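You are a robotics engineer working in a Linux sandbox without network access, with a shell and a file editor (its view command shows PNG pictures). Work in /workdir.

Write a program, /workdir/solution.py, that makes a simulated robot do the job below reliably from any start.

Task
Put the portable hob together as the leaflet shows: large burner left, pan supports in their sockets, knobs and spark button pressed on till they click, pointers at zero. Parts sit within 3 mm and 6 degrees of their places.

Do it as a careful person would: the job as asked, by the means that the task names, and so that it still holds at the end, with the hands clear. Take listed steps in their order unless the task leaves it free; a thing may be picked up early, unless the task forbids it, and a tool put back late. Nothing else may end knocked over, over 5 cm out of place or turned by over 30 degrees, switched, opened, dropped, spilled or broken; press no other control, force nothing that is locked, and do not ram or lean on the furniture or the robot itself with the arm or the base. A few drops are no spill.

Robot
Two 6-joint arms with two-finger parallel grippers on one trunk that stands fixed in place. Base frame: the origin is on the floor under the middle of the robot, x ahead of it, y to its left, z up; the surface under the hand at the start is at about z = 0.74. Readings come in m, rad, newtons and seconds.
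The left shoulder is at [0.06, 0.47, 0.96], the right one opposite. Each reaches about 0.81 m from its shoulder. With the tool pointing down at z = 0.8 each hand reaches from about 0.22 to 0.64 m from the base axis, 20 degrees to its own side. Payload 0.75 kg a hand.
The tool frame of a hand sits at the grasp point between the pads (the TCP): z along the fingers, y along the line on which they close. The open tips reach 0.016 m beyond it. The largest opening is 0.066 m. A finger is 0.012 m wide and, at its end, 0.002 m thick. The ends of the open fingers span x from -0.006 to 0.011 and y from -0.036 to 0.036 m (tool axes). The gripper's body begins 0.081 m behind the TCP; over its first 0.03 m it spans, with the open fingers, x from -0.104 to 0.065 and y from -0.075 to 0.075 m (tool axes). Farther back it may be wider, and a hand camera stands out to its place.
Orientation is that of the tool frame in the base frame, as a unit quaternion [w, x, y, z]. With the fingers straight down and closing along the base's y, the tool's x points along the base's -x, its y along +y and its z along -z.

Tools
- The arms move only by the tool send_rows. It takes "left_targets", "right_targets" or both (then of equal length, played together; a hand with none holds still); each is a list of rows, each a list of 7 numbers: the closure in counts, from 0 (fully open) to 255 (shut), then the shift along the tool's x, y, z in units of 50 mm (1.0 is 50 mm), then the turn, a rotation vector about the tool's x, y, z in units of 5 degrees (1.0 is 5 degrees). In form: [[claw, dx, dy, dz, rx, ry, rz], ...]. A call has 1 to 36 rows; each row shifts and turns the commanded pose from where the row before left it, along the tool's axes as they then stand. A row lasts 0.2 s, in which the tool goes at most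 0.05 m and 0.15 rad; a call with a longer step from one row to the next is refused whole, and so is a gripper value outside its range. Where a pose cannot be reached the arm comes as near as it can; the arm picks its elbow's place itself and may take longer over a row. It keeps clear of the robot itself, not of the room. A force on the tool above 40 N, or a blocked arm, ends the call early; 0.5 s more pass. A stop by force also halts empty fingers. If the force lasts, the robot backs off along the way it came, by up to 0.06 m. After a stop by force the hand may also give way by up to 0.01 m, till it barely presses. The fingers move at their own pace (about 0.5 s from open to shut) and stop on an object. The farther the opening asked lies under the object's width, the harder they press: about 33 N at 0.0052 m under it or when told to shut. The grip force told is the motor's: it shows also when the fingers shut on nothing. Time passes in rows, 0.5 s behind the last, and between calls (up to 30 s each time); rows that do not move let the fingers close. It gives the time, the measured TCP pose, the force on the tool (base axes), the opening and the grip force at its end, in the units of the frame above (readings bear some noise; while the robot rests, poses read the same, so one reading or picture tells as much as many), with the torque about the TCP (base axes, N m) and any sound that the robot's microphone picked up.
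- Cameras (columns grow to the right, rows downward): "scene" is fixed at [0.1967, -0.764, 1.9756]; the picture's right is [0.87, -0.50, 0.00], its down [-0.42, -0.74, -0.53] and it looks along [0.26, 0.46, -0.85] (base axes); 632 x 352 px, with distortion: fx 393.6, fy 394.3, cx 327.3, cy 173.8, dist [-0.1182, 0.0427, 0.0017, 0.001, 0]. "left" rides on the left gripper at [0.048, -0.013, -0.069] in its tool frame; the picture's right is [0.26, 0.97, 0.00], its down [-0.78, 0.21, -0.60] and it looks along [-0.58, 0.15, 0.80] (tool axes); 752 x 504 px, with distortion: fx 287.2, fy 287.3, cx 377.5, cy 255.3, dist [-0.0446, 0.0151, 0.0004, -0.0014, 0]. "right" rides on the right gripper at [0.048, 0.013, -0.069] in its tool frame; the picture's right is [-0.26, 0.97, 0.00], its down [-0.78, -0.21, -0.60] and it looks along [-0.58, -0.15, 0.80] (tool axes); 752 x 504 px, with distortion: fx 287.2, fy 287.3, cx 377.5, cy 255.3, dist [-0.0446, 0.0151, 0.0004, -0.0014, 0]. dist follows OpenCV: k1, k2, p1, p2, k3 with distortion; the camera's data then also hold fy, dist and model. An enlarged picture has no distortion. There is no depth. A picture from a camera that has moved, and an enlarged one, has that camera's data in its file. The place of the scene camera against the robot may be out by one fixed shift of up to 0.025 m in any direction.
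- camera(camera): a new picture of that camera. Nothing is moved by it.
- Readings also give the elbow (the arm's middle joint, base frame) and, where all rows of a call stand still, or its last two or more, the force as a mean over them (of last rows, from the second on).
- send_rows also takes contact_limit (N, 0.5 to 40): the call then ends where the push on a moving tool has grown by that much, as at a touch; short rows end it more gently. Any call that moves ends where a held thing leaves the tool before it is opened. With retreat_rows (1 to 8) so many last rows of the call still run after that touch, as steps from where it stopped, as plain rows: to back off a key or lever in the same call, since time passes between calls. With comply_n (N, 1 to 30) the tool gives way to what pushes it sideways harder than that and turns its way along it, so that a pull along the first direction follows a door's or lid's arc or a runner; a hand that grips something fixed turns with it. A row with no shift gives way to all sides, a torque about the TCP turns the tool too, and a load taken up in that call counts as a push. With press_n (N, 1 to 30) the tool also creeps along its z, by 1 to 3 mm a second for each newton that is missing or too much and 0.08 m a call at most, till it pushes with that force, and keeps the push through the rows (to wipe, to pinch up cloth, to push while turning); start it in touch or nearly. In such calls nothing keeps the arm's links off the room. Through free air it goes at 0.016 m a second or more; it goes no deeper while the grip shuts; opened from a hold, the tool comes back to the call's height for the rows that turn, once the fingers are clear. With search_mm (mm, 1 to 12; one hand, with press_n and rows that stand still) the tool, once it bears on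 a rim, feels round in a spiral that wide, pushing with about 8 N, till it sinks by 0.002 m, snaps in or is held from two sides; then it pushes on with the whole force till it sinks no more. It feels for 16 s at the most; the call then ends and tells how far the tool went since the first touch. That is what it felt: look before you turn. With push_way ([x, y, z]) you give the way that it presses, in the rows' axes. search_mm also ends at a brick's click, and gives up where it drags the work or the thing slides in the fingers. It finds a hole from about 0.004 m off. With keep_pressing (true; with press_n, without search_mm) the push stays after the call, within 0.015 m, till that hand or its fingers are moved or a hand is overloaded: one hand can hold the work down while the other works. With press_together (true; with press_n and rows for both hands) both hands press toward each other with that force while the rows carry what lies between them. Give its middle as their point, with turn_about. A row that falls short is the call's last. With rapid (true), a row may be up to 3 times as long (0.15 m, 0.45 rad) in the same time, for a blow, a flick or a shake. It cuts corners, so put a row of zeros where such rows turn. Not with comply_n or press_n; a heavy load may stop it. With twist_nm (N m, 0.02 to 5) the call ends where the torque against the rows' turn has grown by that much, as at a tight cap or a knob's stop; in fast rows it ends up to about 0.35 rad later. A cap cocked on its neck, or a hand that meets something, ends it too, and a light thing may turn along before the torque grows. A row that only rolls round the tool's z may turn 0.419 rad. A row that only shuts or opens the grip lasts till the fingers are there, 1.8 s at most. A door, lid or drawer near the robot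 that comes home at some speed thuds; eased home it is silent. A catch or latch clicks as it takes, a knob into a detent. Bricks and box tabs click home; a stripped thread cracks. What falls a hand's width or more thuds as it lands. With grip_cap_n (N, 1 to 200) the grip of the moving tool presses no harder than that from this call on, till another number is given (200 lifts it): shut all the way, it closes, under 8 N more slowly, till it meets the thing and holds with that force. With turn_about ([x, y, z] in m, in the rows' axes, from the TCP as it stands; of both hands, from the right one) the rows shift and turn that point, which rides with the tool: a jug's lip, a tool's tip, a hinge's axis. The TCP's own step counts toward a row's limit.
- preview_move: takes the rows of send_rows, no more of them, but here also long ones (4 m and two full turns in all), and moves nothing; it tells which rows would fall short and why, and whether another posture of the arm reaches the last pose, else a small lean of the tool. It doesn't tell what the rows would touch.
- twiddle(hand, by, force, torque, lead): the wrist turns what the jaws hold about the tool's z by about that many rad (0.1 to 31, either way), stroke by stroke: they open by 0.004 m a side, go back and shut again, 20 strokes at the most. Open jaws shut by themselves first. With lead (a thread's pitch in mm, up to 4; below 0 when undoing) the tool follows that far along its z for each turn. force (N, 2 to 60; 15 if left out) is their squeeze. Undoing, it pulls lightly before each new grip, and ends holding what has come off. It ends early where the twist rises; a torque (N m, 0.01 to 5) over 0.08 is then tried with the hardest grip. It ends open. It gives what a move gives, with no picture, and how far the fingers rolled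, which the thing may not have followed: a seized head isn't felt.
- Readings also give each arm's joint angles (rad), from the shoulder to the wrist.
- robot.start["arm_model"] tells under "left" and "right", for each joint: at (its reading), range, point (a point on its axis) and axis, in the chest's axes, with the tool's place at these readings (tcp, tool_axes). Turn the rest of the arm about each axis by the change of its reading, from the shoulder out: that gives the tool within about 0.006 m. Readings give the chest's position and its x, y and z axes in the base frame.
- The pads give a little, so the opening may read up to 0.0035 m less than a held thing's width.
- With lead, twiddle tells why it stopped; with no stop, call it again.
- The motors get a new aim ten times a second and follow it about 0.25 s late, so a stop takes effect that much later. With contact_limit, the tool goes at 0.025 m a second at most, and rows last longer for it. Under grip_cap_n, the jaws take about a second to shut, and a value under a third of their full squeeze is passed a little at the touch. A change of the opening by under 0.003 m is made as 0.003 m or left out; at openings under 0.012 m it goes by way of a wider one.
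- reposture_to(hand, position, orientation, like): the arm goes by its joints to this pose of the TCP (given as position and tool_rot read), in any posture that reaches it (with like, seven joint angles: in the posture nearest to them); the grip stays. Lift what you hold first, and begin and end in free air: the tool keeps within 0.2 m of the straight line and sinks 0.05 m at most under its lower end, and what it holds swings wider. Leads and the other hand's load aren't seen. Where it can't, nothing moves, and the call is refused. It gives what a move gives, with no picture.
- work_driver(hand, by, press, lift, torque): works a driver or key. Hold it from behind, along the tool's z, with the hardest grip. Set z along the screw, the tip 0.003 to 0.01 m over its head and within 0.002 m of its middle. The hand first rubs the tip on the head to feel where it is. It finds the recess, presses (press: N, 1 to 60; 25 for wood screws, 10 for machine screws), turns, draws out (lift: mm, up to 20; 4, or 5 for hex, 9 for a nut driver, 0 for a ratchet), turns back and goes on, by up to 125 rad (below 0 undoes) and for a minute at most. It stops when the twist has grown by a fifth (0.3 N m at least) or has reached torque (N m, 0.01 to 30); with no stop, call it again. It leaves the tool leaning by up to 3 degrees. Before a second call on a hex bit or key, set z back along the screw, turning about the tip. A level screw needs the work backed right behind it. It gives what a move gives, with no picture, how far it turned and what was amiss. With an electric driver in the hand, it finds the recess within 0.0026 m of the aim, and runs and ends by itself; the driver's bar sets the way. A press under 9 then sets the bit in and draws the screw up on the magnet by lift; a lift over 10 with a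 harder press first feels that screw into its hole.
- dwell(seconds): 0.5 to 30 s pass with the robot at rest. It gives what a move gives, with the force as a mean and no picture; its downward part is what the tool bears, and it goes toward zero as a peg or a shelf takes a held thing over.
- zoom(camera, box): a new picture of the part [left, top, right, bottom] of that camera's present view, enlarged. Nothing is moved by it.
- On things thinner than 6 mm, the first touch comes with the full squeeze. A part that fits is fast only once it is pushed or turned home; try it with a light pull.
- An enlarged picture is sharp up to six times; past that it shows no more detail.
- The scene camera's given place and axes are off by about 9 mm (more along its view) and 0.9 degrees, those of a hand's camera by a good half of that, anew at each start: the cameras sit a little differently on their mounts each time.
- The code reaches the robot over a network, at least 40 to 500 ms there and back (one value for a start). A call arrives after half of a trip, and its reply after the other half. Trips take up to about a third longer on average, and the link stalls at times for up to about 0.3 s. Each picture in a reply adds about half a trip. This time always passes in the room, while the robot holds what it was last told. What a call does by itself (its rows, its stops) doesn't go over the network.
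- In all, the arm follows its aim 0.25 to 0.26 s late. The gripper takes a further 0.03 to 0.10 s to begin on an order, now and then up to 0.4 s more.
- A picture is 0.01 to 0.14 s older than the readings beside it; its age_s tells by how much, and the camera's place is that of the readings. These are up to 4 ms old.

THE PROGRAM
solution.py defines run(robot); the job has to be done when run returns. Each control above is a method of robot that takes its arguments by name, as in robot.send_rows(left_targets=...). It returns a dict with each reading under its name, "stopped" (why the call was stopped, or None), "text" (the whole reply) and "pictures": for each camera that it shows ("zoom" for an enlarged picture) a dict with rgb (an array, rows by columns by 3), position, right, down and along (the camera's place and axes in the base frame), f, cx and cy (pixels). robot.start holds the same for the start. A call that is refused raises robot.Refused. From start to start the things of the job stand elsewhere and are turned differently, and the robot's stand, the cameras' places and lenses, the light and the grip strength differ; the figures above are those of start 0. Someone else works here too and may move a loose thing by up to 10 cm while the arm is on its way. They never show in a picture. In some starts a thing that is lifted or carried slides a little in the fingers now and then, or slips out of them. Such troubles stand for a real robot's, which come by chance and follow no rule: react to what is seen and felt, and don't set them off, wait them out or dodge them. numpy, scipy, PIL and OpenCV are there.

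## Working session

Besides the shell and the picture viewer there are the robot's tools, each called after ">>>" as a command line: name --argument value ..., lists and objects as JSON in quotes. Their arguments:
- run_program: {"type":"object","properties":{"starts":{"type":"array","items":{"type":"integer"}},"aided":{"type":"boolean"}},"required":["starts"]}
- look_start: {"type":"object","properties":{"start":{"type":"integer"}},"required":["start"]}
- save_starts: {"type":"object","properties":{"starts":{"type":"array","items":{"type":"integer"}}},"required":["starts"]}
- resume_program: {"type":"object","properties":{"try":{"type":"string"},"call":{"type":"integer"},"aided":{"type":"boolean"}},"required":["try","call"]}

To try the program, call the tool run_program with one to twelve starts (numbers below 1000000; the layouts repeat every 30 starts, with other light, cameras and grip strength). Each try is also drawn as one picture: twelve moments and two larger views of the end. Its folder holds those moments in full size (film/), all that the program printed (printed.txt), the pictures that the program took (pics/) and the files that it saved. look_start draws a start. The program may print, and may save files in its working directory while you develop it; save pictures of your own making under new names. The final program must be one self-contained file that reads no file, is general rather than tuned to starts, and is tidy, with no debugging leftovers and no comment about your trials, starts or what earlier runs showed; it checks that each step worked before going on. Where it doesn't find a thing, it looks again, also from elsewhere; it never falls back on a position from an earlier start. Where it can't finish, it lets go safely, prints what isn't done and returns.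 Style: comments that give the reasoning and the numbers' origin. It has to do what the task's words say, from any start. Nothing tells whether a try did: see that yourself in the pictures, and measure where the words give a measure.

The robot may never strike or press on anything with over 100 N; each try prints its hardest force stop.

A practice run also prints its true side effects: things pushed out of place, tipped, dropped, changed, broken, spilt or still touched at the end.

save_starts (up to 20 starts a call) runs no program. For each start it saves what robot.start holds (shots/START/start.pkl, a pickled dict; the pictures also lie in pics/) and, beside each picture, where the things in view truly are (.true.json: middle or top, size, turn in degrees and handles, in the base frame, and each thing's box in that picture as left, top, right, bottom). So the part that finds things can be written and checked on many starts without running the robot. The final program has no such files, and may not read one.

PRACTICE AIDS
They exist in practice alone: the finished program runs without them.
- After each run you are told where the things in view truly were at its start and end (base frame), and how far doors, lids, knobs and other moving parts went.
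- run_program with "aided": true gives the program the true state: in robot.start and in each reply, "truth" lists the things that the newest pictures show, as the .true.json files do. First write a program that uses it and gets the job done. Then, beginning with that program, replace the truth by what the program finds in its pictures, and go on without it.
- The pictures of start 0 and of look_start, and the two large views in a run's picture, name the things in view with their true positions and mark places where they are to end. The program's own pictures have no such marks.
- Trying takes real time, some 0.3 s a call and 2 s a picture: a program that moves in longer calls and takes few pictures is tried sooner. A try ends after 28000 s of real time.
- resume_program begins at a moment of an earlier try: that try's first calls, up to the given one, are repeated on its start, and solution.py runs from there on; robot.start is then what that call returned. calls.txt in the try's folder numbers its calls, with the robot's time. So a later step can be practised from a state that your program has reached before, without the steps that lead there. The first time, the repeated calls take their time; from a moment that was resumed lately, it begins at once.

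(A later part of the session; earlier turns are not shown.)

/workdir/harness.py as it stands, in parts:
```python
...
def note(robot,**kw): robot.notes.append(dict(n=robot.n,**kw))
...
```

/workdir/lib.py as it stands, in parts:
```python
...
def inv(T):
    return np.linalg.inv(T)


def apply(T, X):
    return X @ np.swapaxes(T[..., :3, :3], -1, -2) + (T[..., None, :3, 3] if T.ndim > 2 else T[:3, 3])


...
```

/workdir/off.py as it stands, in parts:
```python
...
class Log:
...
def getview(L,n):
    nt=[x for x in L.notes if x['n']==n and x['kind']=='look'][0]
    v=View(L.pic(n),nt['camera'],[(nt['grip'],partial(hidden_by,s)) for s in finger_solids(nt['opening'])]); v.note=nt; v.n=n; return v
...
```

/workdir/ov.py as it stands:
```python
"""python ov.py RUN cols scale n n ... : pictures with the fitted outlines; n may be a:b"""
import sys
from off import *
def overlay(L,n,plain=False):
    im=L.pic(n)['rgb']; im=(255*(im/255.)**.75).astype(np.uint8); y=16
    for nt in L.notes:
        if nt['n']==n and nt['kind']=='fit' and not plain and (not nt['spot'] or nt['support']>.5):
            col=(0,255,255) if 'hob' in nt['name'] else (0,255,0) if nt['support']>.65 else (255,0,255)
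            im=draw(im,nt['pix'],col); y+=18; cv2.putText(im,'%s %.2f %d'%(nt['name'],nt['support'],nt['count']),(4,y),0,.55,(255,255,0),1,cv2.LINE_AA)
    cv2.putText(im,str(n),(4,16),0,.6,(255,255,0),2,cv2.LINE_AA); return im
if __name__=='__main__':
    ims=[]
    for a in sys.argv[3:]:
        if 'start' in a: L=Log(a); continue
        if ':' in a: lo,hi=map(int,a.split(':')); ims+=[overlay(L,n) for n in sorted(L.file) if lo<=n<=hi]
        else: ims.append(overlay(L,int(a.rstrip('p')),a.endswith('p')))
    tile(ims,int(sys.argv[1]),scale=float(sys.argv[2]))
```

```bash
cd /workdir; for s in 0; do sed -n '/CHECKPOINT/,$p' runs/015_start$s/log.txt | grep -v "fit hob" | cut -c1-150 ; done
```

```text
CHECKPOINT 45
n45 t142 ROUTE right drip liner left az  70 lean 43 bot -> az  -7 lean 43 bot [ 0. 90.  0.]
n46 t149   mv r 1 by [-205.4  -77.8   46.7] err [-2.2 -1.1 -0.8] dq [-3 -1  3  1  7 -9] F [4 2 1] w 65.9
n47 t152   mv l 2 by [  84.5 -210.3 -244.8] err [-2.2  1.5 -1.9] dq [ 0 -1 10 -3 -4 -6] F [1 0 1] w 9.7
n48 t152   fit Liner57 sup 0.98 n 130 d [ 0.3  0.1 -0. ] [2.  4.5 5. ]
n49 t154   mv l 1 by [ 10.4  19.8 -12. ] err [ 0.2  2.6 -1.7] dq [ 4  1  5  1 -4 -4] F [ 3 -5  0] w 9.7
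n50 t154   fit Liner57 sup 0.97 n 126 d [ 0.3  0.  -0. ] [ 0.2 -0.1 -0.3]
n51 t157   mv l 1 by [  5.   11.1 -14.1] err [-0.2 -0.1 -0.4] dq [ 1  3 -5 -5  4  0] F [ 1 -1  2] w 9.7
n52 t158  opening (0,) 2.2 32.7
n53 t160   mv l 1 by [ 0. -0. 24.] err [-1.8  2.  -3.2] dq [0 6 4 0 0 0] F [ 5 -5 -4] w 2.1
n54 t165   mv l 3 by [  97.4 -255.3   70.3] err [-1.6  0.3 -2.7] dq [-1  1  5 -2  0  4] F [ 1 -1  2] w 2.1
n55 t165   fit Liner57 sup 0.58 n 62 d [ 0.1  0.9 -1.4] [ 2.2  0.9 -2.6]
n55 t165  held vs seat [ 0.1  1.2 -1.8  2.6 -1.5 36.5]
n56 t168   mv l 1 by [ 0.5  1.5 -6.9] err [-0.1  0.4 -1.9] dq [ 0  2  1  0 -1  4] F [ 2 -2  1] w 2.1
n57 t168   fit Liner57 sup 0.53 n 56 d [0.7 0.9 0.2] [-0.7 -0.8 -0. ]
n57 t168  held vs seat [ 0.7  0.9 -0.1 -1.  -0.6 26.9]
n58 t170   mv l 1 by [ 0.7 -0.6 -5.6] err [-0.2  0.1 -0.4] dq [0 0 1 0 0 5] F [0 1 1] w 2.1
n59 t170   fit Liner57 sup 0.61 n 65 d [-0.1 -0.1 -0.1] [-0.3 -1.   0.5]
n59 t170  held vs seat [-0.   0.2 -0.3 -0.5 -1.1 21.3]
n60 t174   mv l 2 by [  0.9  -0.3 -22.4] err [ 0.6 -0.   1.1] dq [ 0  1 -6  0  6  0] F [ 1 -1  1] w 2.1
n61 t174   fit Liner57 sup 0.64 n 67 d [-0.6  0.3 -0.2] [0.5 0.2 0.6]
n61 t174  held vs seat [-0.6  0.2 -0.2  0.5  0.5  0.6]
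n62 t177  opening (10.0,) 10.1 0.1
n63 t179   mv l 1 by [-26.    3.1  28.5] err [1.5 0.6 0.6] dq [ 2  0  0  5 -2 -7] F [ 7 -8 -3] w 10.1
n64 t179   fit Liner57 sup 0.67 n 91 d [ 0.9 -0.7 -0. ] [-0.4 -0.7 -1.1]
n64 t179 INSPECT right drip liner aside 0.9 above 0.2 turned 0.3 [573.43 -11.48 797.37]
CHECKPOINT 64
n64 t179 ROUTE right drip liner right az  -2 lean 43 bot -> az -27 lean 43 bot [  0. -90.   0.]
n65 t186   mv l 2 by [-169.   423.8  195. ] err [-1.9 -0.1  0.6] dq [-4 -6  4  3  2 -3] F [ 4 -1  2] w 10.1
n66 t191   mv r 2 by [ 162.1  415.6 -189.9] err [-1.3 -1.  -0.8] dq [ 1 -6 16 -6 -8  9] F [1 1 2] w 9.7
n67 t191   fit Liner57 sup 0.00 n 0 d [ 0.  0. -0.] [ 0. -0.  0.]
SETBACK it is not where it was expected
Traceback (most recent call last):
  File "solution.py", line 1461, in main
    try: job.move(part)
         ~~~~~~~~^^^^^^
  File "solution.py", line 1353, in move
    self.pick(arm, part, start)
    ~~~~~~~~~^^^^^^^^^^^^^^^^^^
  File "solution.py", line 1285, in pick
    self.accept(part, locate(view, kind, upright(part.pose), span / 2, 2))
    ~~~~~~~~~~~^^^^^^^^^^^^^^^^^^^^^^^^^^^^^^^^^^^^^^^^^^^^^^^^^^^^^^^^^^^
  File "solution.py", line 1194, in accept
    raise Setback('it is not where it was expected')
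<run_path>.Setback: it is not where it was expected
CHECKPOINT 68
n68 t191 ROUTE left drip liner left az -80 lean 43 bot -> az -77 lean 43 bot [ 0. 90.  0.]
n69 t196   mv r 1 by [-158.6 -413.5  191.4] err [-1.3  0.1 -0.7] dq [ 0 -1  3  2  2 -3] F [4 1 2] w 9.7
n70 t199   mv l 1 by [ 262.8  -45.  -244.3] err [-0.5  2.2 -0.9] dq [ 3  1  0  4  2 -3] F [-7  0  3] w 10.1
n71 t199   fit Liner57 sup 0.94 n 133 d [-0.4  0.1  0. ] [ 0.1 -0.6  4.7]
n72 t201   mv l 1 by [  3.7 -20.5 -13.4] err [-0.8 -1.6 -0.2] dq [-3 -1  2  2 -1 -1] F [-5  1  3] w 10.1
n73 t201   fit Liner57 sup 0.92 n 119 d [-0.3  0.1  0. ] [-0.3 -0.2 -0.3]
n74 t203   mv l 1 by [  3.1 -13.  -15.6] err [-0.4  1.1  0.3] dq [ 1 -1  0  4  2 -3] F [-6  0  1] w 10.1
n75 t205  opening (0,) 1.4 33.1
n76 t207   mv l 1 by [ 0.  0. 24.] err [-2.2  0.  -4.3] dq [ 0  6  3  1  0 -2] F [ 9  1 -5] w 1.4
n77 t211   mv l 3 by [ -32.7 -306.1   69.6] err [-1.   0.7 -1.3] dq [ 0 -3 10 -1 -4  2] F [2 0 1] w 1.4
n78 t211   fit Liner57 sup 0.90 n 102 d [ 0.6 -1.9 -1.8] [-2.4  0.7 -0.9]
n78 t211  held vs seat [ 0.6 -2.  -1.6 -2.4  2.5 39.2]
n79 t213   mv l 1 by [ 1.3 -2.5 -9.5] err [-1.   1.  -1.4] dq [ 0 -1  3  7  3 -1] F [-9  4  1] w 1.4
n80 t213   fit Liner57 sup 0.87 n 98 d [ 0.1  0.1 -0. ] [-0.   0.1  0. ]
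n80 t213  held vs seat [ 0.5  0.5 -0.1 -1.2  1.5 27.9]
n81 t216   mv l 1 by [ 1.2 -1.3 -7.4] err [-0.5  1.   0.5] dq [ 1 -4  6  1  1  3] F [1 0 1] w 1.4
n82 t216   fit Liner57 sup 0.87 n 98 d [-0. -0.  0.] [ 0. -0. -0.]
n82 t216  held vs seat [ 0.1 -0.1 -0.2 -0.4  1.  21.3]
n83 t219   mv l 2 by [  0.4  -1.  -22.4] err [ 1.7 -0.8  6.5] dq [ 1 -7 -5  0  4  7] F [-5  5  7] w 1.4
n84 t219   fit Liner57 sup 0.73 n 83 d [-0.1 -0.2 -0.2] [-0.2  0.2  0.4]
n84 t219  held vs seat [-0.4 -1.1 -0.5  0.7 -0.6  5.9]
n85 t222  opening (10.0,) 9.9 0.0
n86 t224   mv l 1 by [-6.4 26.7 28.5] err [ 1.9 -1.7  0.7] dq [ -2   6 -13   4   0   0] F [10 -6 -3] w 10.4
n87 t224   fit Liner57 sup 0.49 n 71 d [ 0.9  1.1 -0. ] [-2.6 -0.3 -2.7]
SETBACK it is not where it was expected
Traceback (most recent call last):
  File "solution.py", line 1461, in main
    try: job.move(part)
         ~~~~~~~~^^^^^^
  File "solution.py", line 1358, in move
    aside, above, turned = self.inspect(arm, part, goal)
                           ~~~~~~~~~~~~^^^^^^^^^^^^^^^^^
  File "solution.py", line 1403, in g
    r=f(self,*a,**k); after(self,r,*a,**k); return r
  File "solution.py", line 1347, in inspect
    self.accept(part, locate(view, part.kind, part.pose, 2, 2, 0.03))
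    ~~~~~~~~~~~^^^^^^^^^^^^^^^^^^^^^^^^^^^^^^^^^^^^^^^^^^^^^^^^^^^^^^
  File "solution.py", line 1194, in accept
    raise Setback('it is not where it was expected')
<run_path>.Setback: it is not where it was expected
CHECKPOINT 88
n88 t224 ROUTE left pan support right az -45 lean 25 top -> az   3 lean 25 top [ 0. 90.  0.]
n89 t228   mv l 1 by [-230.4  364.2  186.9] err [-2.9  0.1  1.7] dq [ -4 -11   5   3   4  -3] F [ 4 -1  2] w 10.4
n90 t234   mv r 1 by [ 244.1  -27.5 -193.3] err [-1.2 -1.7 -1.4] dq [-2 -1  8 -6 -5  4] F [-5 -1  1] w 17.6
n91 t234   fit Support71 sup 0.76 n 101 d [-0.  0.  0.] [-0.3  0.6  0.5]
n92 t237   mv r 1 by [  0.6   1.8 -17.1] err [-0.5 -0.6 -0.6] dq [ 0 -2  7 -7 -7  4] F [1 0 2] w 17.6
n93 t237   fit Support71 sup 0.73 n 82 d [-0.1 -0.1  0. ] [ 0.4 -0.5  0.5]
n94 t239   mv r 1 by [  1.1   0.5 -17. ] err [1.3 0.9 2.4] dq [ 2 -5  2 -7 -5  5] F [-4 -1  1] w 17.6
n95 t241  opening (0,) 4.5 32.9
n96 t243   mv r 1 by [ 0.   0.  14.5] err [-2.5 -0.7 -6.1] dq [ 0 11  1  0  3  2] F [ 8  1 -6] w 4.3
n97 t247   mv r 3 by [-41.4 436.6  73.3] err [-2.1  0.6 -1. ] dq [ 2 -4 10  2 -2  0] F [ 9  9 -2] w 4.3
n98 t247   fit Support71 sup 0.61 n 28 d [-0.5 -1.9  0.1] [ 2.  -0.1 -0.2]
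SETBACK it is not where it was expected
Traceback (most recent call last):
  File "solution.py", line 1461, in main
    try: job.move(part)
         ~~~~~~~~^^^^^^
  File "solution.py", line 1354, in move
    self.place(arm, part, goal @ end @ inv(start))
    ~~~~~~~~~~^^^^^^^^^^^^^^^^^^^^^^^^^^^^^^^^^^^^
  File "solution.py", line 1315, in place
    seat = self.see_held(arm, part, goal)
  File "solution.py", line 1403, in g
    r=f(self,*a,**k); after(self,r,*a,**k); return r
  File "solution.py", line 1201, in see_held
    self.accept(part, locate_held(view, part.kind, part.pose, arm.grip))
    ~~~~~~~~~~~^^^^^^^^^^^^^^^^^^^^^^^^^^^^^^^^^^^^^^^^^^^^^^^^^^^^^^^^^
  File "solution.py", line 1194, in accept
    raise Setback('it is not where it was expected')
<run_path>.Setback: it is not where it was expected
n100 t250  opening (18.0,) 18.3 0.1
n101 t252   mv r 1 by [ 0.  0. 31.] err [-0.1 -1.2 -5.1] dq [ 0  2 13 -4 -7  7] F [ 5  7 -2] w 18.3
n101 t252 ROUTE right pan support right az 135 lean 20 top -> az  93 lean 20 top [  0. -90.   0.]
n103 t261   mv r 1 by [ -63.8 -498.4  -69.6] err [-2.6  0.9 -4.3] dq [ 0  5  9  3 -6 -5] F [ 7 -2 -4] w 18.3
n104 t261   fit Support71 sup 0.73 n 90 d [ 0.1 -0.  -0.1] [0.6 0.5 0.8]
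n105 t264   mv r 1 by [  2.6  -0.2 -13.9] err [-0.3  0.4  0.5] dq [ 0 -3  3  1 -1 -3] F [ 1 -1  2] w 18.3
n106 t264   fit Support71 sup 0.67 n 85 d [-0.   0.   0.2] [ 0.1 -0.3 -0.6]
n107 t266   mv r 1 by [  0.7  -0.4 -19.2] err [0.9 0.  0.4] dq [ 0  1 -3  1  1 -3] F [0 0 2] w 18.3
n108 t268  opening (0,) 4.3 32.7
n109 t270   mv r 1 by [ 0.  -0.  14.5] err [-2.6 -0.8 -5.2] dq [-2  9  6 -2 -5  0] F [ 8  0 -4] w 4.3
n110 t274   mv r 3 by [122.5 275.5  73.4] err [-2.2  0.9 -2.4] dq [ 4 -3 13 -3 -6  1] F [1 0 1] w 4.3
n111 t274   fit Support71 sup 0.74 n 31 d [-0.3  0.4  0.4] [ 0.1 -0.3  0.4]
n111 t274  held vs seat [-0.7  0.6  0.6 -2.7  0.9 29.8]
n112 t276   mv r 1 by [ 1.8 -1.3 -9.8] err [-1.9 -1.3 -6.1] dq [ 1  3 14 -6 -8 -4] F [ 9  2 -2] w 4.3
n113 t276   fit Support71 sup 0.79 n 33 d [-0.1  0.1  0.1] [-0.  0. -0.]
n113 t276  held vs seat [ 0.   0.3  0.1 -1.7 -2.  13.9]
n114 t279   mv r 1 by [ 1.2  2.  -2.3] err [ 1.  -0.9  1.5] dq [-2 -5  4 -1 -6 -3] F [-6 -2  0] w 4.3
n115 t279   fit Support71 sup 0.79 n 34 d [ 0.1 -0.  -0. ] [-0.  0.  0.]
n115 t279  held vs seat [-0.  -0.4  0.   1.2 -0.9 13.3]
n116 t282   mv r 2 by [ -0.9   0.8 -14.3] err [ 0.6 -0.8  1.3] dq [ -1  -8  11   0 -11  -5] F [-2 -1  1] w 4.3
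n117 t282   fit Support71 sup 0.74 n 31 d [-0.1  0.5  0.1] [-0.5 -0.  -0.1]
n117 t282  held vs seat [ 0.1 -0.1  0.   0.5 -0.9  0.4]
n118 t284  opening (18.0,) 18.3 0.1
n119 t287   mv r 1 by [ 0.  0. 31.] err [0.5 0.2 0.7] dq [ 0 -2  2  1 -4 -5] F [11  4  0] w 18.3
n120 t287   fit Support71 sup 0.69 n 83 d [ 0.5 -0.1 -0.2] [ 0.4 -0.1  0.2]
n120 t287 INSPECT right pan support aside 0.9 above 0.1 turned 0.4 [ 583.79 -193.75  797.89]
CHECKPOINT 120
```

```bash
cd /workdir && for s in 1; do sed -n '/CHECKPOINT/,$p' runs/015_start$s/log.txt | grep -v "fit hob\|^  File\|^    " | cut -c1-150 ; done
```

```text
CHECKPOINT 57
n57 t180 ROUTE large burner head left az -85 lean 31 top -> az -53 lean 31 top [ 0. 90.  0.]
n59 t193   mv l 1 by [ 136.   168.1 -197.4] err [-1.   0.1 -0.6] dq [ 0  1  0 -1  4  2] F [0 0 1] w 66.0
n60 t193   fit Head29 sup 0.99 n 143 d [0.1 0.1 0. ] [ 0.2 -0.6  1.1]
n61 t195   mv l 1 by [  1.3  -0.6 -17.3] err [ 0.5  0.6 -1.9] dq [ 1  4 -1 -1 -2  3] F [-1  0  2] w 66.0
n62 t195   fit Head29 sup 0.98 n 141 d [0.1 0.1 0. ] [ 0.4  0.5 -0.7]
n63 t198   mv l 1 by [ -0.2  -0.  -14.3] err [0.7 0.2 3. ] dq [ 0 -7  2  2 -1  0] F [1 0 2] w 66.0
n64 t199   mv l 1 by [-0.7 -0.2 -3. ] err [0.1 0.4 2.4] dq [ 0 -7  4  2 -1  0] F [1 0 1] w 66.0
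n65 t201  opening (0,) 56.7 32.8
n66 t203   mv l 1 by [ 0. -0. 24.] err [-2.8  0.9 -5.9] dq [0 7 6 0 0 2] F [ 7 -3 -4] w 56.7
n67 t207   mv l 3 by [ -27.5 -211.6   72.8] err [-2.7 -0.4 -0.4] dq [ -3 -12  24  -1 -13   5] F [1 0 1] w 56.7
n68 t207   fit Head29 sup 0.96 n 130 d [ 0.4  0.1 -0. ] [0.  0.3 0.2]
n68 t207  held vs seat [ 0.2 -0.  -0.3 -2.4  1.9 41.5]
n69 t209   mv l 1 by [  2.9  -0.2 -11.6] err [-1.7  1.2 -4.3] dq [-1  7 -5  1 13  1] F [-6  6  0] w 56.7
n70 t209   fit Head29 sup 0.96 n 130 d [-0.1 -0.1  0. ] [ 0. -0. -0.]
n70 t209  held vs seat [ 0.8  0.2 -0.2 -1.6  2.5 25.9]
n71 t211   mv l 1 by [ 2.4 -0.8 -4.9] err [0.7 0.7 1.1] dq [ 2 -4  5 -1 -3  3] F [ 2 -2  1] w 56.7
n72 t211   fit Head29 sup 0.96 n 130 d [ 0.  -0.1  0. ] [0. 0. 0.]
n72 t211  held vs seat [-0.2 -0.1  0.1  1.1 -0.1 21.7]
n73 t215   mv l 2 by [ -0.9  -0.5 -22.7] err [ 0.1 -0.9  1.3] dq [-1 -1 -2 -1 -1  4] F [-4  4  2] w 56.7
n74 t215   fit Head29 sup 0.94 n 128 d [ 0.2  0.  -0. ] [-0.   0.1  0. ]
n74 t215  held vs seat [ 0.3 -0.2 -0.2  0.3 -0.5  0.7]
n75 t218  opening (66.0,) 66.0 0.0
n76 t220   mv l 1 by [ 0.  -0.  28.5] err [ 0.9 -0.1  2.1] dq [ 0 -4  4  3 -6  0] F [ 10 -10  -1] w 66.0
n77 t220   fit Head29 sup 0.97 n 139 d [-0.3  0.2 -0. ] [ 0.  -0.4  0.1]
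n77 t220 INSPECT large burner head aside 0.6 above 0.5 turned 0.2 [561.59 -24.36 798.  ]
CHECKPOINT 77
n77 t220 ROUTE large flame ring right az  70 lean 22 top -> az  52 lean 22 top [ 0. 90. 28.]
n78 t227   mv l 1 by [-232.1  447.1  172.9] err [-0.5  0.6  1.2] dq [ 1 -1 -3  1  6  7] F [ 5 -2  1] w 66.0
n79 t232   mv r 1 by [ 239.    60.1 -237. ] err [ 0.8  0.7 -0.6] dq [ 2  1  0 -1 -6  0] F [-6  0  0] w 66.0
n80 t232   fit Ring29 sup 0.83 n 100 d [-0.  0.  0.] [0.1 0.7 0.4]
n81 t234   mv r 1 by [ -0.7  -0.  -17.9] err [-0.3  0.6 -0.8] dq [ 1  2  0  2 -1 -5] F [2 0 3] w 66.0
n82 t234   fit Ring29 sup 0.82 n 98 d [-0.1  0.   0. ] [-0.6  0.3 -0.8]
n83 t236   mv r 1 by [ -0.3  -0.3 -15.9] err [0.9 0.5 0.6] dq [ 0  1 -4  1  2 -4] F [2 0 2] w 66.0
n84 t238  opening (0,) 57.2 32.8
  call 85 send_rows stopped in row 5 (right hand): the held thing left the tool; the commanded pose is now the measured one []
SETBACK the arm was stopped: None
Traceback (most recent call last):
<run_path>.Setback: the arm was stopped: None
n88 t243  opening (66.0,) 65.5 0.0
n89 t245   mv r 1 by [ 0.  0. 29.] err [-0.1 -0.4 -1.4] dq [-2  4 -2  3  3 -4] F [ 8  1 -3] w 65.5
n89 t245 ROUTE large burner cap right az 100 lean 22 top -> az  52 lean 22 top [ 0. 90. 39.]
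n90 t248   mv r 3 by [-84.5   5.5  -9.6] err [ 1.2 -2.8 -0. ] dq [-6 -3  5  1 -9 -4] F [0 0 4] w 65.5
n91 t248   fit Cap29 sup 0.94 n 90 d [-0.2 -0.1 -0. ] [-1.  -5.3  7.8]
n92 t250   mv r 1 by [ -2.2  -2.5 -11.1] err [0.1 1.7 0.5] dq [ 4 -3  3  3 -6  1] F [1 1 1] w 65.5
n93 t250   fit Cap29 sup 0.86 n 83 d [-0.2 -0.1  0. ] [-0.6  0.3 -0.3]
n94 t252   mv r 1 by [ -0.7  -1.5 -15.3] err [0.3 0.5 0.9] dq [ 1 -2  0  0  0 -2] F [-1  0  2] w 65.5
n95 t254  opening (0,) 56.2 33.2
n96 t256   mv r 1 by [ 0.  0. 13.] err [-2.9 -0.  -3.4] dq [ 0  7  3  0  2 -1] F [ 7  1 -5] w 56.2
n97 t260   mv r 2 by [ 82.  337.9 108.6] err [-3.8 -0.2 -2.3] dq [  3 -15  35   0 -12  -3] F [-11  -9  -2] w 56.2
n98 t260   fit Cap29 sup 0.99 n 78 d [ 0.5 -0.1 -0. ] [0.3 0.  0.3]
n98 t260  held vs seat [-0.  -0.2  0.2 -1.5 -3.9 28.4]
n99 t262   mv r 1 by [ 3.6  1.3 -9.4] err [ 1.1  0.  -0.5] dq [  0   7 -12  -3   4   1] F [-10  -9  -1] w 56.2
n100 t262   fit Cap29 sup 0.99 n 78 d [0.  0.2 0. ] [-0. -0. -0.]
n100 t262  held vs seat [ 0.1 -0.  -0.   1.   0.4 18.5]
n101 t264   mv r 1 by [-1.   0.5 -8.5] err [ 1.1 -1.2  0.8] dq [-2  0 -3 -3  3  1] F [ 4  3 -3] w 56.2
n102 t264   fit Cap29 sup 1.00 n 79 d [ 0. -0. -0.] [-0.  0. -0.]
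n102 t264  held vs seat [ 0.1 -0.1 -0.1  1.3  0.1 11. ]
n103 t267   mv r 2 by [ -1.    0.9 -12. ] err [ 1.6 -0.2  2. ] dq [-1 -4  3 -1 -7  0] F [3 3 1] w 56.2
n104 t267   fit Cap29 sup 1.00 n 79 d [-0. -0. -0.] [0. 0. 0.]
n104 t267  held vs seat [ 0.4 -0.1 -0.2  1.3  1.3  0.8]
n105 t270  opening (66.0,) 66.0 0.1
n106 t272   mv r 1 by [ 0.   0.  27.5] err [ 1.   0.8 -0.9] dq [  0   8 -12   0   2   0] F [12 10 -1] w 66.0
n107 t272   fit Cap29 sup 0.49 n 47 d [ 5.4 -0.7  0. ] [ 2.1  0.4 -4.7]
SETBACK it is not where it was expected
Traceback (most recent call last):
<run_path>.Setback: it is not where it was expected
CHECKPOINT 108
n108 t272 ROUTE left knob left az  25 lean 10 top -> az  -2 lean 10 top [-120.   90.    0.]
n109 t278   mv r 1 by [-233.1 -400.9  157.5] err [ 0.9 -0.1  2.6] dq [  1   4 -12  -2  11   5] F [5 1 0] w 66.0
n110 t284   mv l 1 by [ 186.1 -240.7 -228.5] err [-1.  -2.1 -2. ] dq [-4  6 -5 -1  2  3] F [-5  3  1] w 25.0
n111 t284   fit Knob18 sup 0.17 n 9 d [ 0.3  0.  -1.4] [-20.1  10.6  -1. ]
SETBACK it is not where it was expected
Traceback (most recent call last):
<run_path>.Setback: it is not where it was expected
CHECKPOINT 112
```

```bash
cd /workdir && for s in 2 3; do echo == $s; sed -n '/CHECKPOINT/,$p' runs/015_start$s/log.txt | grep -v "fit hob\|^  File\|^    \|  mv \|Traceback\|run_path" | cut -c1-190 ; done
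```

```text
== 2
CHECKPOINT 43
n43 t141 ROUTE small burner head left az  -5 lean 34 top -> az -33 lean 34 top [ 0. 90.  0.]
n46 t156   fit Head22 sup 1.00 n 144 d [ 0.1 -0.1 -0. ] [-1.3 -0.9  0.2]
n48 t158   fit Head22 sup 1.00 n 144 d [ 0.1 -0.1  0. ] [-0.2 -0.2 -0.2]
n50 t162  opening (0,) 42.6 33.1
n53 t167   fit Head22 sup 0.89 n 119 d [ 0.2 -0.3  0.1] [0.1 1.  0.5]
n53 t167  held vs seat [ 0.2  0.2 -0.2 -3.2 -1.2 40.7]
n55 t169   fit Head22 sup 0.91 n 122 d [0.  0.1 0. ] [-0.  0. -0.]
n55 t169  held vs seat [-0.1 -0.3  0.1  1.6 -0.2 30.2]
n57 t171   fit Head22 sup 0.91 n 122 d [ 0.2 -0.   0. ] [0.  0.1 0. ]
n57 t171  held vs seat [ 0.2  0.4  0.3 -1.6  1.3 14.2]
n59 t174   fit Head22 sup 0.94 n 128 d [-0.   5.7 -0.1] [-3.   0.   0.3]
n59 t174  held vs seat [-0.1  4.4  0.1  1.  -0.1 13.8]
n61 t177   fit Head22 sup 0.93 n 126 d [-0.   0.2 -0. ] [-0.1 -0.   0. ]
n61 t177  held vs seat [-0.7  3.2  0.1  1.9 -0.5 40.4]
n63 t179   fit Head22 sup 0.93 n 126 d [ 0.  -0.1  0. ] [0. 0. 0.]
n63 t179  held vs seat [ 0.1 -0.3  0.   1.6  2.4 33. ]
n65 t181   fit Head22 sup 0.95 n 129 d [-0.1  0.  -0. ] [ 0.  -0.1 -0. ]
n65 t181  held vs seat [-0.2 -0.4  0.2  0.9  0.6 22.8]
n67 t185   fit Head22 sup 0.95 n 128 d [0.2 0.2 0. ] [-0.1  0.1 -0. ]
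n67 t185  held vs seat [ 0.1  0.2  0.3  0.5 -0.5  0.7]
n68 t187  opening (58,) 57.6 0.1
n70 t189   fit Head22 sup 0.92 n 133 d [-0.2 -0.1 -0. ] [-0.1 -0.9 -0.8]
n70 t189 INSPECT small burner head aside 0.7 above 0.4 turned 0.1 [584.41 -10.67 797.93]
CHECKPOINT 70
n70 t189 ROUTE small burner head right az  52 lean 31 top -> az  61 lean 31 top [  0. -90.   0.]
n74 t205   fit Head22 sup 0.90 n 129 d [ 0.2 -0.   0. ] [-1.5  0.2 -2.1]
n76 t207   fit Head22 sup 0.88 n 127 d [ 0.2 -0.   0. ] [0.1 0.3 1.3]
n78 t211  opening (0,) 42.8 33.2
n81 t216   fit Head22 sup 0.98 n 131 d [ 0.6 -0.3 -0. ] [ 0.2 -0.1  0. ]
n81 t216  held vs seat [ 0.4  0.  -0.3  1.7 -2.6 35.5]
n83 t218   fit Head22 sup 0.98 n 131 d [ 0.1 -0.1 -0. ] [0. 0. 0.]
n83 t218  held vs seat [ 0.4 -0.4 -0.2  0.8 -0.4 34.4]
n85 t220   fit Head22 sup 0.97 n 129 d [ 0.1 -0.1 -0. ] [0.1 0.1 0. ]
n85 t220  held vs seat [ 0.7 -0.7  0.2  1.6  1.5 24.4]
n87 t223   fit Head22 sup 0.80 n 107 d [0.5 0.  0. ] [-0.   0.2 -0.2]
n87 t223  held vs seat [ 0.8 -0.3  0.   0.2  0.8  0.4]
n88 t226  opening (58,) 57.8 0.1
n90 t228   fit Head22 sup 0.89 n 128 d [ 0.3  0.2 -0. ] [0.3 0.4 0.7]
n90 t228 INSPECT small burner head aside 1.0 above 0.3 turned 1.0 [ 589.03 -188.41  797.27]
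CHECKPOINT 90
n90 t228 ROUTE small flame ring right az 165 lean 22 top -> az  72 lean 22 top [  0. -90.  28.]
n92 t236   fit Ring22 sup 0.97 n 117 d [-0.3  0.1  0. ] [-1.5  0.4  1.5]
n94 t237   fit Ring22 sup 0.97 n 117 d [-0.2  0.1 -0. ] [-0.4  0.3 -0.1]
n96 t241  opening (0,) 42.6 33.0
n99 t248   fit Ring22 sup 0.76 n 84 d [-2.4 -1.2  0.1] [ 0.6 -2.1 -0.8]
n99 t248  held vs seat [-2.6 -1.3  0.2  1.8 -2.6 27. ]
n101 t250   fit Ring22 sup 0.75 n 85 d [-0.9  4.   0.3] [-0.6 -0.2  0.6]
n101 t250  held vs seat [-0.9  3.7  0.3  0.5  0.2 19.1]
n103 t252   fit Ring22 sup 0.81 n 89 d [-1.3 -7.1 -0.4] [ 1.2 -0.4 -0.6]
n103 t252  held vs seat [-1.3 -6.9 -0.2  0.6 -0.2  9.6]
n105 t255   fit Ring22 sup 0.91 n 99 d [-0.2 -7.4 -0.5] [ 1.5 -0.2  0.3]
n105 t255  held vs seat [ 0.1 -7.3 -0.4  1.1  0.6  2.7]
n107 t257   fit Ring22 sup 0.79 n 89 d [-4.3 -2.7  0.6] [ 0.6 -0.7  0.5]
n107 t257  held vs seat [-2.6 -9.3 -0.1  1.5  0.6 26.3]
n109 t260   fit Ring22 sup 0.78 n 88 d [-2.4  2.6  0.7] [-0.3 -0.3 -0.5]
n109 t260  held vs seat [-2.4  2.6  0.9 -1.5 -0.7 16.9]
n111 t261   fit Ring22 sup 0.79 n 89 d [-2.5 -1.   0.3] [ 0.1 -0.6  0.8]
n111 t261  held vs seat [-2.5 -0.9  0.   1.7 -0.3 11.3]
n113 t264   fit Ring22 sup 0.88 n 99 d [ 1.9 -4.2 -0.9] [0.9 0.1 0.4]
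n113 t264  held vs seat [ 2.5 -4.  -0.8  0.1  2.4  5.2]
n115 t266   fit Ring22 sup 0.68 n 76 d [ 4.4  5.7 -0.1] [-0.9  0.7 -0.8]
n115 t266  held vs seat [ 8.2  2.4 -0.7 -0.5  2.  24.6]
n117 t268   fit Ring22 sup 0.86 n 97 d [-2.6 -3.9  0.1] [ 0.6 -0.2  0.6]
n117 t268  held vs seat [-2.7 -4.1  0.1  0.8 -0.9 18.4]
n119 t270   fit Ring22 sup 0.84 n 95 d [-1.7 -1.1  0.2] [ 0.4 -0.3  0.7]
n119 t270  held vs seat [-1.6 -1.   0.4  0.7 -0.1 11.6]
n121 t273   fit Ring22 sup 0.89 n 101 d [ 0.8 -1.3 -0.3] [ 0.1  0.1 -0.1]
n121 t273  held vs seat [ 1.7 -0.7 -0.1 -1.5  2.7  5.4]
n123 t275   fit Ring22 sup 0.63 n 71 d [-1.1  0.1  0.2] [-0.4 -0.1 -1. ]
n123 t275  held vs seat [ 2.  -0.   0.2 -2.1  2.7 25.6]
n125 t277   fit Ring22 sup 0.65 n 73 d [ 1.3  1.8 -0. ] [-0.1  0.2  0.1]
n125 t277  held vs seat [ 1.1  1.6  0.3 -0.6 -1.3 17.4]
n127 t279   fit Ring22 sup 0.85 n 96 d [-1.  -1.1  0.1] [ 0.4 -0.2  0.9]
n127 t279  held vs seat [-0.9 -1.2 -0.3  3.2  1.3 10.9]
n129 t282   fit Ring22 sup 0.95 n 107 d [ 0.9 -0.4 -0.2] [0.2 0.1 0. ]
n129 t282  held vs seat [ 1.4 -0.1 -0.4 -1.   2.2  5.3]
n131 t284   fit Ring22 sup 0.73 n 83 d [ 0.5 -1.5 -0.3] [-0.   0.2 -0.5]
n131 t284  held vs seat [ 3.6 -1.  -0.7 -1.   3.  27. ]
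n133 t286   fit Ring22 sup 0.72 n 80 d [ 2.2 -3.1 -0.8] [0.6 0.3 0.8]
n133 t286  held vs seat [ 2.3 -3.2 -0.5  0.6 -0.9 19.3]
n135 t288   fit Ring22 sup 0.76 n 86 d [-2.5  3.4  0.8] [-0.  -0.3  0.2]
n135 t288  held vs seat [-2.3  3.5  1.   0.3 -0.3  9.8]
n137 t290   fit Ring22 sup 0.93 n 105 d [ 0.1 -0.  -0.1] [-0.2 -0.1 -0.3]
n137 t290  held vs seat [ 0.8  0.6  0.1 -2.4  3.2  5.8]
SETBACK it does not go in
n140 t295  opening (58,) 57.6 0.1
n141 t296 ROUTE small burner cap right az  20 lean 16 top -> az  37 lean 16 top [  0. -90.  39.]
n143 t302   fit Cap22 sup 0.96 n 92 d [-0.1 -0.2 -0. ] [-0.1 -0.   0.4]
n145 t303   fit Cap22 sup 0.95 n 91 d [-0.3 -0.   0. ] [ 0.1 -0.1 -0.2]
n147 t307  opening (0,) 42.4 33.5
n150 t312   fit Cap22 sup 0.99 n 74 d [-0.4  0.5 -0. ] [ 0.1 -0.5  0.1]
n150 t312  held vs seat [-0.6  0.7  0.5  0.   1.1 31.5]
n152 t314   fit Cap22 sup 0.95 n 71 d [-0.1 -0.1 -0. ] [ 0.  -0.   0.1]
n152 t314  held vs seat [-0.3 -0.2  0.2  0.2 -0.4 20. ]
n154 t316   fit Cap22 sup 0.92 n 69 d [ 0.2 -0.7 -0. ] [0.1 0.  0.1]
n154 t316  held vs seat [-0.  -0.3  0.2 -0.8 -0.2  9.8]
n156 t318   fit Cap22 sup 1.00 n 75 d [-0.7 -0.1 -0.1] [-0.1 -0.1 -0.1]
n156 t318  held vs seat [-0.8 -0.   0.1  0.6 -0.4 -0.4]
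n157 t321  opening (58,) 58.3 0.1
n159 t323   fit Cap22 sup 1.00 n 96 d [ 0.7 -0.1  0. ] [-0.7  0.3 -1.5]
n159 t323 INSPECT small burner cap aside 0.4 above -1.5 turned 0.3 [ 588.46 -189.7   833.76]
CHECKPOINT 159
== 3
CHECKPOINT 41
n41 t130 ROUTE left knob left az -38 lean 30 bot -> az   2 lean 30 bot [-120.   90.    0.]
n44 t142   fit Knob18 sup 0.95 n 80 d [0.  0.2 1. ] [2.1 1.  2.1]
n46 t144   fit Knob18 sup 0.93 n 71 d [0.1 0.1 0.3] [0.3 0.  0.3]
n48 t148  opening (0,) 10.9 33.3
n51 t154   fit Knob18 sup 0.99 n 69 d [-1.   1.1  0.4] [-0.8 -1.3 -0.6]
n51 t154  held vs seat [-1.5  1.3  0.1 -1.9 -3.5 41.2]
n53 t157   fit Knob18 sup 1.00 n 69 d [ 0.2 -1.1 -0.3] [-0.   0.   0.3]
n53 t157  held vs seat [ 0.7 -0.8 -0.   0.7  2.2 22.5]
n55 t159   fit Knob18 sup 0.99 n 69 d [ 0.1 -0.1  0. ] [ 0.  0. -0.]
n55 t159  held vs seat [ 0.4 -0.1 -0.1 -0.7  0.2 16.4]
n57 t163   fit Knob18 sup 0.74 n 52 d [-0.4  1.9  0.2] [-0.3 -0.1 -0.2]
n57 t163  held vs seat [-0.4  1.8 -0.1  0.2 -0.4  2.4]
n58 t165  push 8 [470.41 -17.16 818.75] [ 0.7 -0.1 11.1]
  call 59 send_rows None ['heard: snap']
n59 t167  push 16 [470.17 -16.8  818.05] [-1.4  4.7 15.9]
n60 t169  push 24 [470.38 -16.5  818.52] [-1.8  3.2 25. ]
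n61 t171  push 31 [470.03 -16.09 818.74] [ 4.4 -7.  32.8]
n63 t174  opening (25.0,) 24.7 0.1
n65 t176   fit Knob18 sup 0.79 n 66 d [ 0.1 -1.4 -0.2] [ 0.3  0.5 -0.9]
n65 t176 INSPECT left knob aside 0.0 above 1.4 turned 0.5 [469.8  -17.51 797.33]
CHECKPOINT 65
n65 t176 ROUTE spark button left az  55 lean 40 top -> az -43 lean 40 top [-120.    0.    0.]
n67 t185   fit Button9 sup 0.89 n 64 d [ 0.2 -0.1  0. ] [0.1 3.7 3.9]
n69 t186   fit Button9 sup 0.92 n 66 d [ 0.2 -0.1 -0. ] [0.3 0.1 0.7]
n71 t190  opening (0,) 16.9 32.7
n74 t198   fit Button9 sup 0.88 n 49 d [0.3 0.2 0. ] [-0.7  0.8  0.3]
n74 t198  held vs seat [ 0.5  0.4  0.1 -5.2  2.5 38. ]
n76 t201   fit Button9 sup 0.88 n 49 d [-0.2 -0.  -0. ] [ 0. -0.  0.]
n76 t201  held vs seat [-0.2 -0.2  0.2 -1.2  0.3 26. ]
n78 t203   fit Button9 sup 0.76 n 44 d [ 4.2 -8.  -0.8] [ 2.4  1.2 -0.9]
n78 t203  held vs seat [ 4.4 -8.2 -0.6  2.4  2.1 17.1]
n80 t207   fit Button9 sup 0.83 n 48 d [-0.9  0.3 -0. ] [ 0.2 -0.2  0. ]
n80 t207  held vs seat [ -0.5   0.2  -0.  -11.   -8.   -0.2]
n82 t211   fit Button9 sup 0.81 n 47 d [-0.6 -0.4 -0.1] [ 0.1 -0.2  0.2]
n82 t211  held vs seat [ -0.3  -0.8  -0.3 -11.6  -8.6  31. ]
n84 t213   fit Button9 sup 0.86 n 50 d [-0.6 -0.2 -0.1] [ 0.1 -0.1 -0.2]
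n84 t213  held vs seat [ -0.8  -0.2   0.2 -10.7  -8.3  24. ]
n86 t215   fit Button9 sup 0.84 n 49 d [0.2 0.2 0.1] [-0.1  0.1  0. ]
n86 t215  held vs seat [ 0.2  0.2  0.1 -8.6 -6.9 15.6]
n88 t219   fit Button9 sup 0.86 n 51 d [0. 0. 0.] [-0.   0.   0.1]
n88 t219  held vs seat [ 0.5  0.   0.3 -8.3 -5.1  2. ]
n90 t222   fit Button9 sup 0.76 n 44 d [ 0.1 -0.4 -0. ] [ 0.1 -0.   0.3]
n90 t222  held vs seat [ 1.6 -1.2  0.2 -8.6 -4.7 34.2]
n92 t224   fit Button9 sup 0.79 n 46 d [-0.1 -0.4 -0.1] [ 0.1 -0.1  0.1]
n92 t224  held vs seat [ 0.3 -0.4 -0.4 -9.7 -8.9 26.1]
n94 t226   fit Button9 sup 0.86 n 50 d [0.4 0.7 0.2] [-0.2  0.1 -0.4]
n94 t226  held vs seat [ 0.4  0.4  0.4 -9.9 -8.  17.2]
n96 t230   fit Button9 sup 0.70 n 40 d [-6.2 10.4  1.4] [-2.9 -1.6  0.6]
n96 t230  held vs seat [-5.1  9.7  1.3 -6.9 -8.2 12.2]
n98 t233   fit Button9 sup 0.88 n 50 d [-1.1  1.8  0.2] [-0.7 -0.4  0.6]
n98 t233  held vs seat [-5.4 11.   1.4 -7.3 -8.  34.3]
n100 t236   fit Button9 sup 0.86 n 49 d [ 0. -0. -0.] [-0.  -0.   0.1]
n100 t236  held vs seat [ 0.2 -0.  -0.  -0.9  0.4 25.2]
n102 t238   fit Button9 sup 0.84 n 49 d [-0.5 -0.4 -0.1] [ 0.1 -0.2  0.1]
n102 t238  held vs seat [-0.3 -0.5 -0.2 -0.1  0.4 15.8]
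n104 t242   fit Button9 sup 0.88 n 51 d [0.2 0.1 0. ] [ 0.   0.1 -0.1]
n104 t242  held vs seat [ 0.5 -0.2  0.   0.6  0.7  1.8]
  call 105 send_rows None ['heard: snap']
n105 t244  push 8 [ 473.39 -109.43  805.86] [-0.2  1.  12.6]
n106 t246  push 16 [ 473.88 -109.23  806.43] [ 1.7  0.2 18.6]
n107 t248  push 24 [ 473.13 -109.19  806.03] [ 3.4 -4.6 26. ]
n108 t250  push 31 [ 472.98 -108.36  805.29] [ 6.2 -7.1 27.5]
n110 t253  opening (32.0,) 31.7 0.0
n112 t255   fit Button9 sup 0.97 n 70 d [-0.5  0.  -0. ] [-1.3  0.6 -2.2]
n112 t255 INSPECT spark button aside 0.3 above 0.4 turned 0.1 [ 473.03 -109.04  797.2 ]
CHECKPOINT 112
n112 t255 ROUTE right knob left az-153 lean 10 top -> az -98 lean 10 top [-120.  145.    0.]
n115 t270   fit Knob18 sup 0.08 n 6 d [-0.  -0.   0.3] [-0.4 -0.  -0. ]
SETBACK it is not where it was expected
CHECKPOINT 116
n116 t270 ROUTE left pan support right az -45 lean 30 top -> az   2 lean 30 top [ 0. 90.  0.]
n119 t281   fit Support71 sup 0.70 n 143 d [-0.  0.  0.] [-0.7  0.6  0.1]
n121 t283   fit Support71 sup 0.79 n 139 d [-0.   0.1 -0. ] [-0.3  0.1 -0.2]
n123 t288  opening (0,) 4.4 32.7
n126 t294   fit Support71 sup 0.72 n 96 d [ 0.3 -0.4  0.5] [0.7 0.5 0.3]
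n126 t294  held vs seat [ 0.2 -0.5  0.6  2.9  1.3 36.4]
n128 t297   fit Support71 sup 0.75 n 101 d [ 0.  -0.1  0. ] [ 0.  0. -0.]
n128 t297  held vs seat [ 0.8  0.9  0.2 -2.4  2.8 10.1]
n130 t300   fit Support71 sup 0.75 n 100 d [ 0. -0.  0.] [ 0.1 -0.  -0. ]
n130 t300  held vs seat [0.3 0.1 0.3 0.3 1.  7.1]
n132 t303   fit Support71 sup 0.72 n 97 d [ 0. -0.  0.] [0. 0. 0.]
n132 t303  held vs seat [-0.1 -0.5 -0.2  1.1 -0.8  1.4]
n133 t306  opening (18.0,) 18.5 0.1
n135 t308   fit Support71 sup 0.78 n 152 d [0.1 0.8 0. ] [-0.4  0.4 -1.1]
n135 t308 INSPECT left pan support aside 1.1 above 0.4 turned 0.2 [590.07 -14.92 797.21]
CHECKPOINT 135
```

```bash
cd /workdir && python ov.py 3 0.7 015_start0 55 67 98 111 015_start1 107 111
```

```text
(no output)
```

View /workdir/v/m.png

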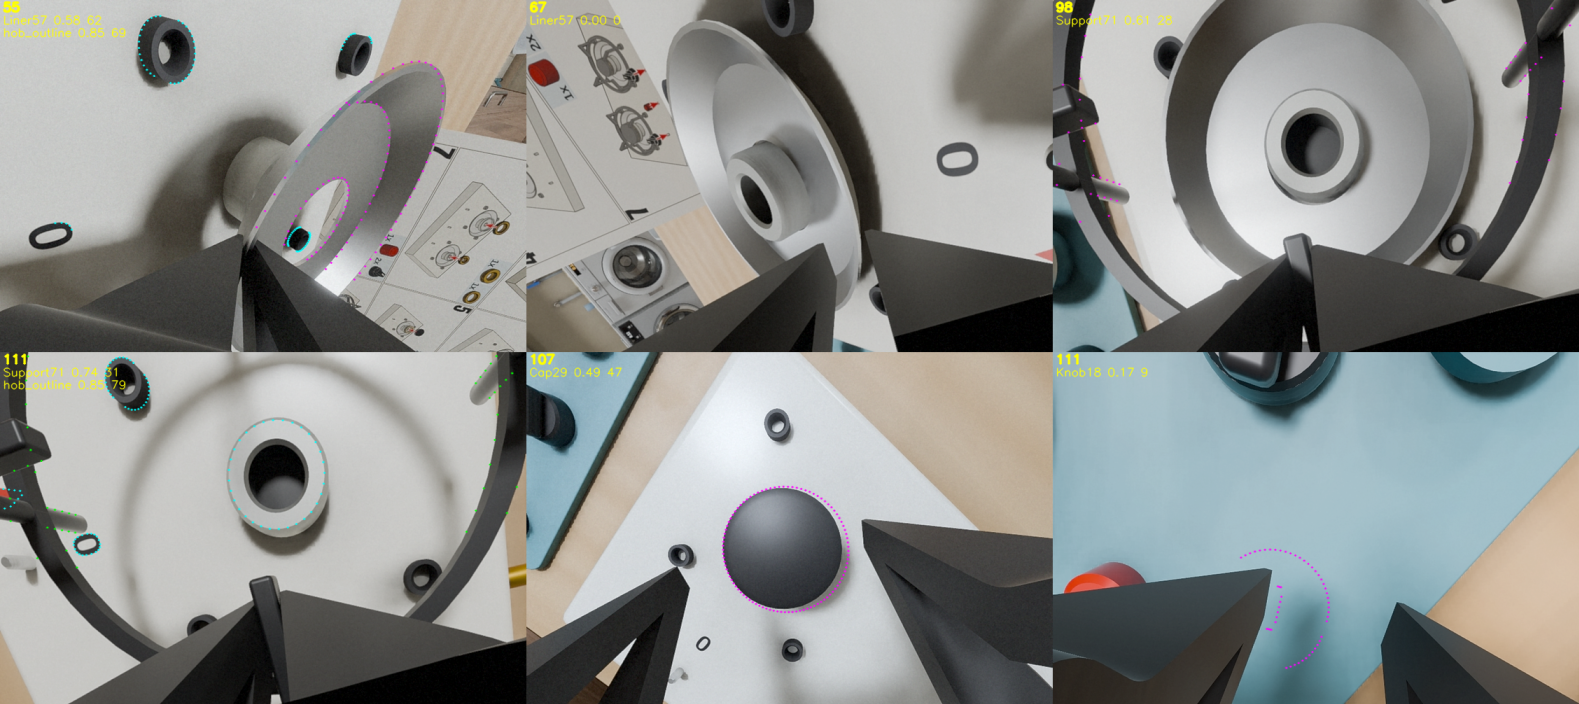

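```bash
cd /workdir && grep -E "CAL|lambda" runs/015_start*/log.txt | cut -c1-230; python - <<'EOF'
from off import *
for r in ['015_start0','015_start1','015_start2','015_start3','014_start6','014_start7','014_start8','014_start9']:
    f=sorted(glob.glob('runs/'+r+'/ck*.pkl'))[0]; x=pickle.load(open(f,'rb'))
    print(r,[ (a['side'],a['grip_to_camera'][:3,3].round(1)) for a in x['arms']])
L=Log('015_start0'); v=getview(L,67); print(apply(inv(v.note['grip']),v.eye))
EOF
```

```text
runs/015_start0/log.txt:n9 t20   fit <lambda> sup 0.99 n 88 d [-0.5  0.1 -0.5] [11.1  0.5 -7.3]
runs/015_start0/log.txt:n18 t46 CAL right [ 0.    0.35 -0.39  0.3   2.83  2.21 -0.33  0.21  0.24 -0.53] [ 0.01  0.01 -0.63] [-0.08 -0.48 -0.29] [ 2.78  2.32 14.04] [   0.      0.      0.05  578.11 -102.52  797.  ]
runs/015_start0/log.txt:n25 t69   fit <lambda> sup 1.00 n 91 d [ 0.2  0.2 -0.4] [ 6.8  7.2 -3.1]
runs/015_start0/log.txt:n34 t92 CAL left [-0.45  0.08 -0.11  1.75 -0.15  4.12 -0.14 -0.37  0.47 -0.68] [-14.95  -0.82   0.1 ] [-0.3  -0.05  0.13] [-2.63 -2.51  5.19] [   0.      0.      0.05  578.11 -102.52  797.  ]
runs/015_start1/log.txt:n9 t18   fit <lambda> sup 0.94 n 88 d [ 0.   0.1 -0.2] [ 3.8 -5.6 -2.2]
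runs/015_start1/log.txt:n18 t46 CAL right [-0.   -0.2   0.07 -1.43 -0.67 -2.75 -0.04  0.21  0.74  0.19] [ 0.01 -0.   -1.64] [0.   0.23 0.03] [ 5.16 -0.99  3.58] [   0.      0.     -0.04  556.71 -113.42  797.  ]
runs/015_start1/log.txt:n25 t69   fit <lambda> sup 0.96 n 86 d [0.3 0.5 0.1] [ 4.2 -6.3 -0.8]
runs/015_start1/log.txt:n34 t92 CAL left [ 0.04  0.12 -0.16 -1.59  0.03  2.27 -0.1  -0.43 -0.35 -0.62] [ 8.01 -0.35 -1.16] [-0.22  0.15  0.18] [1.88 4.52 6.08] [   0.      0.     -0.04  556.71 -113.42  797.  ]
runs/015_start2/log.txt:n9 t18   fit <lambda> sup 0.97 n 93 d [-0.1  0.2  0.6] [-3.8  1.7  5.2]
runs/015_start2/log.txt:n18 t44 CAL right [ 0.   -0.06 -0.22  2.19 -1.44 -2.85  0.35 -0.19 -0.63 -1.28] [-0.01  0.   -0.56] [-0.31  0.2   0.07] [-3.17 -0.49 -8.5 ] [  0.     0.     0.03 586.35 -99.43 797.  ]
runs/015_start2/log.txt:n25 t67   fit <lambda> sup 0.99 n 94 d [-0.1  0.4  0.1] [-9.6 -3.4  5.7]
runs/015_start2/log.txt:n34 t91 CAL left [ 1.27 -0.09 -0.12 -3.41  2.32  0.11  0.07 -0.36 -0.21 -0.47] [ 4.54 10.06  0.46] [-0.31  0.07  0.07] [ -1.83   1.57 -14.59] [  0.     0.     0.03 586.35 -99.43 797.  ]
runs/015_start3/log.txt:n9 t18   fit <lambda> sup 0.94 n 90 d [-0.   0.   0.1] [-1.2 -3.9 -0.5]
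runs/015_start3/log.txt:n18 t45 CAL right [ 0.   -0.26  0.19 -0.15  0.82 -0.2   0.17  0.66 -0.36 -0.63] [-0.    0.   -0.72] [-0.07  0.04 -0.01] [ 3.41 -2.48 -3.34] [   0.      0.      0.04  593.04 -105.47  797.  ]
runs/015_start3/log.txt:n25 t68   fit <lambda> sup 1.00 n 94 d [-0.   0.6 -0. ] [ 1.   6.3 -5.3]
runs/015_start3/log.txt:n33 t90 CAL left [ 0.9   0.92 -0.57 -3.1  -2.48 -1.36 -0.15 -1.55  0.68 -0.75] [-19.15   6.5    4.31] [-0.5  -0.42 -0.37] [ 0.86 -4.5   6.89] [   0.      0.      0.04  593.05 -105.47  797.  ]
015_start0 [('right', array([ 33.8,  13.2, -76.3])), ('left', array([ 43.3, -13.6, -81.4]))]
015_start1 [('right', array([ 42.4,  17.4, -82.2])), ('left', array([ 38.4,  -9.7, -82.7]))]
015_start2 [('right', array([ 49.7,  11.1, -92.5])), ('left', array([ 50.7, -15.2, -95.9]))]
015_start3 [('right', array([ 47. ,  16.1, -86.6])), ('left', array([ 42.9, -11.7, -80.6]))]
014_start6 [('right', array([ 38.4,   9.2, -80.6])), ('left', array([ 55. , -16. , -91.2]))]
014_start7 [('right', array([ 40.8,  11.1, -87. ])), ('left', array([ 51.2, -11.1, -93.4]))]
014_start8 [('right', array([ 41.4,  16.4, -77.6])), ('left', array([ 42.9, -11.7, -81.3]))]
014_start9 [('right', array([ 35.8,  15.4, -85.2])), ('left', array([ 42.3, -12.8, -87.7]))]
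[ 33.79  13.22 -76.27]
```

```bash
cd /workdir && python ov.py 3 0.7 015_start2 94 99 103 105p 113 137p 015_start3 57 78 80
```

```text
(no output)
```

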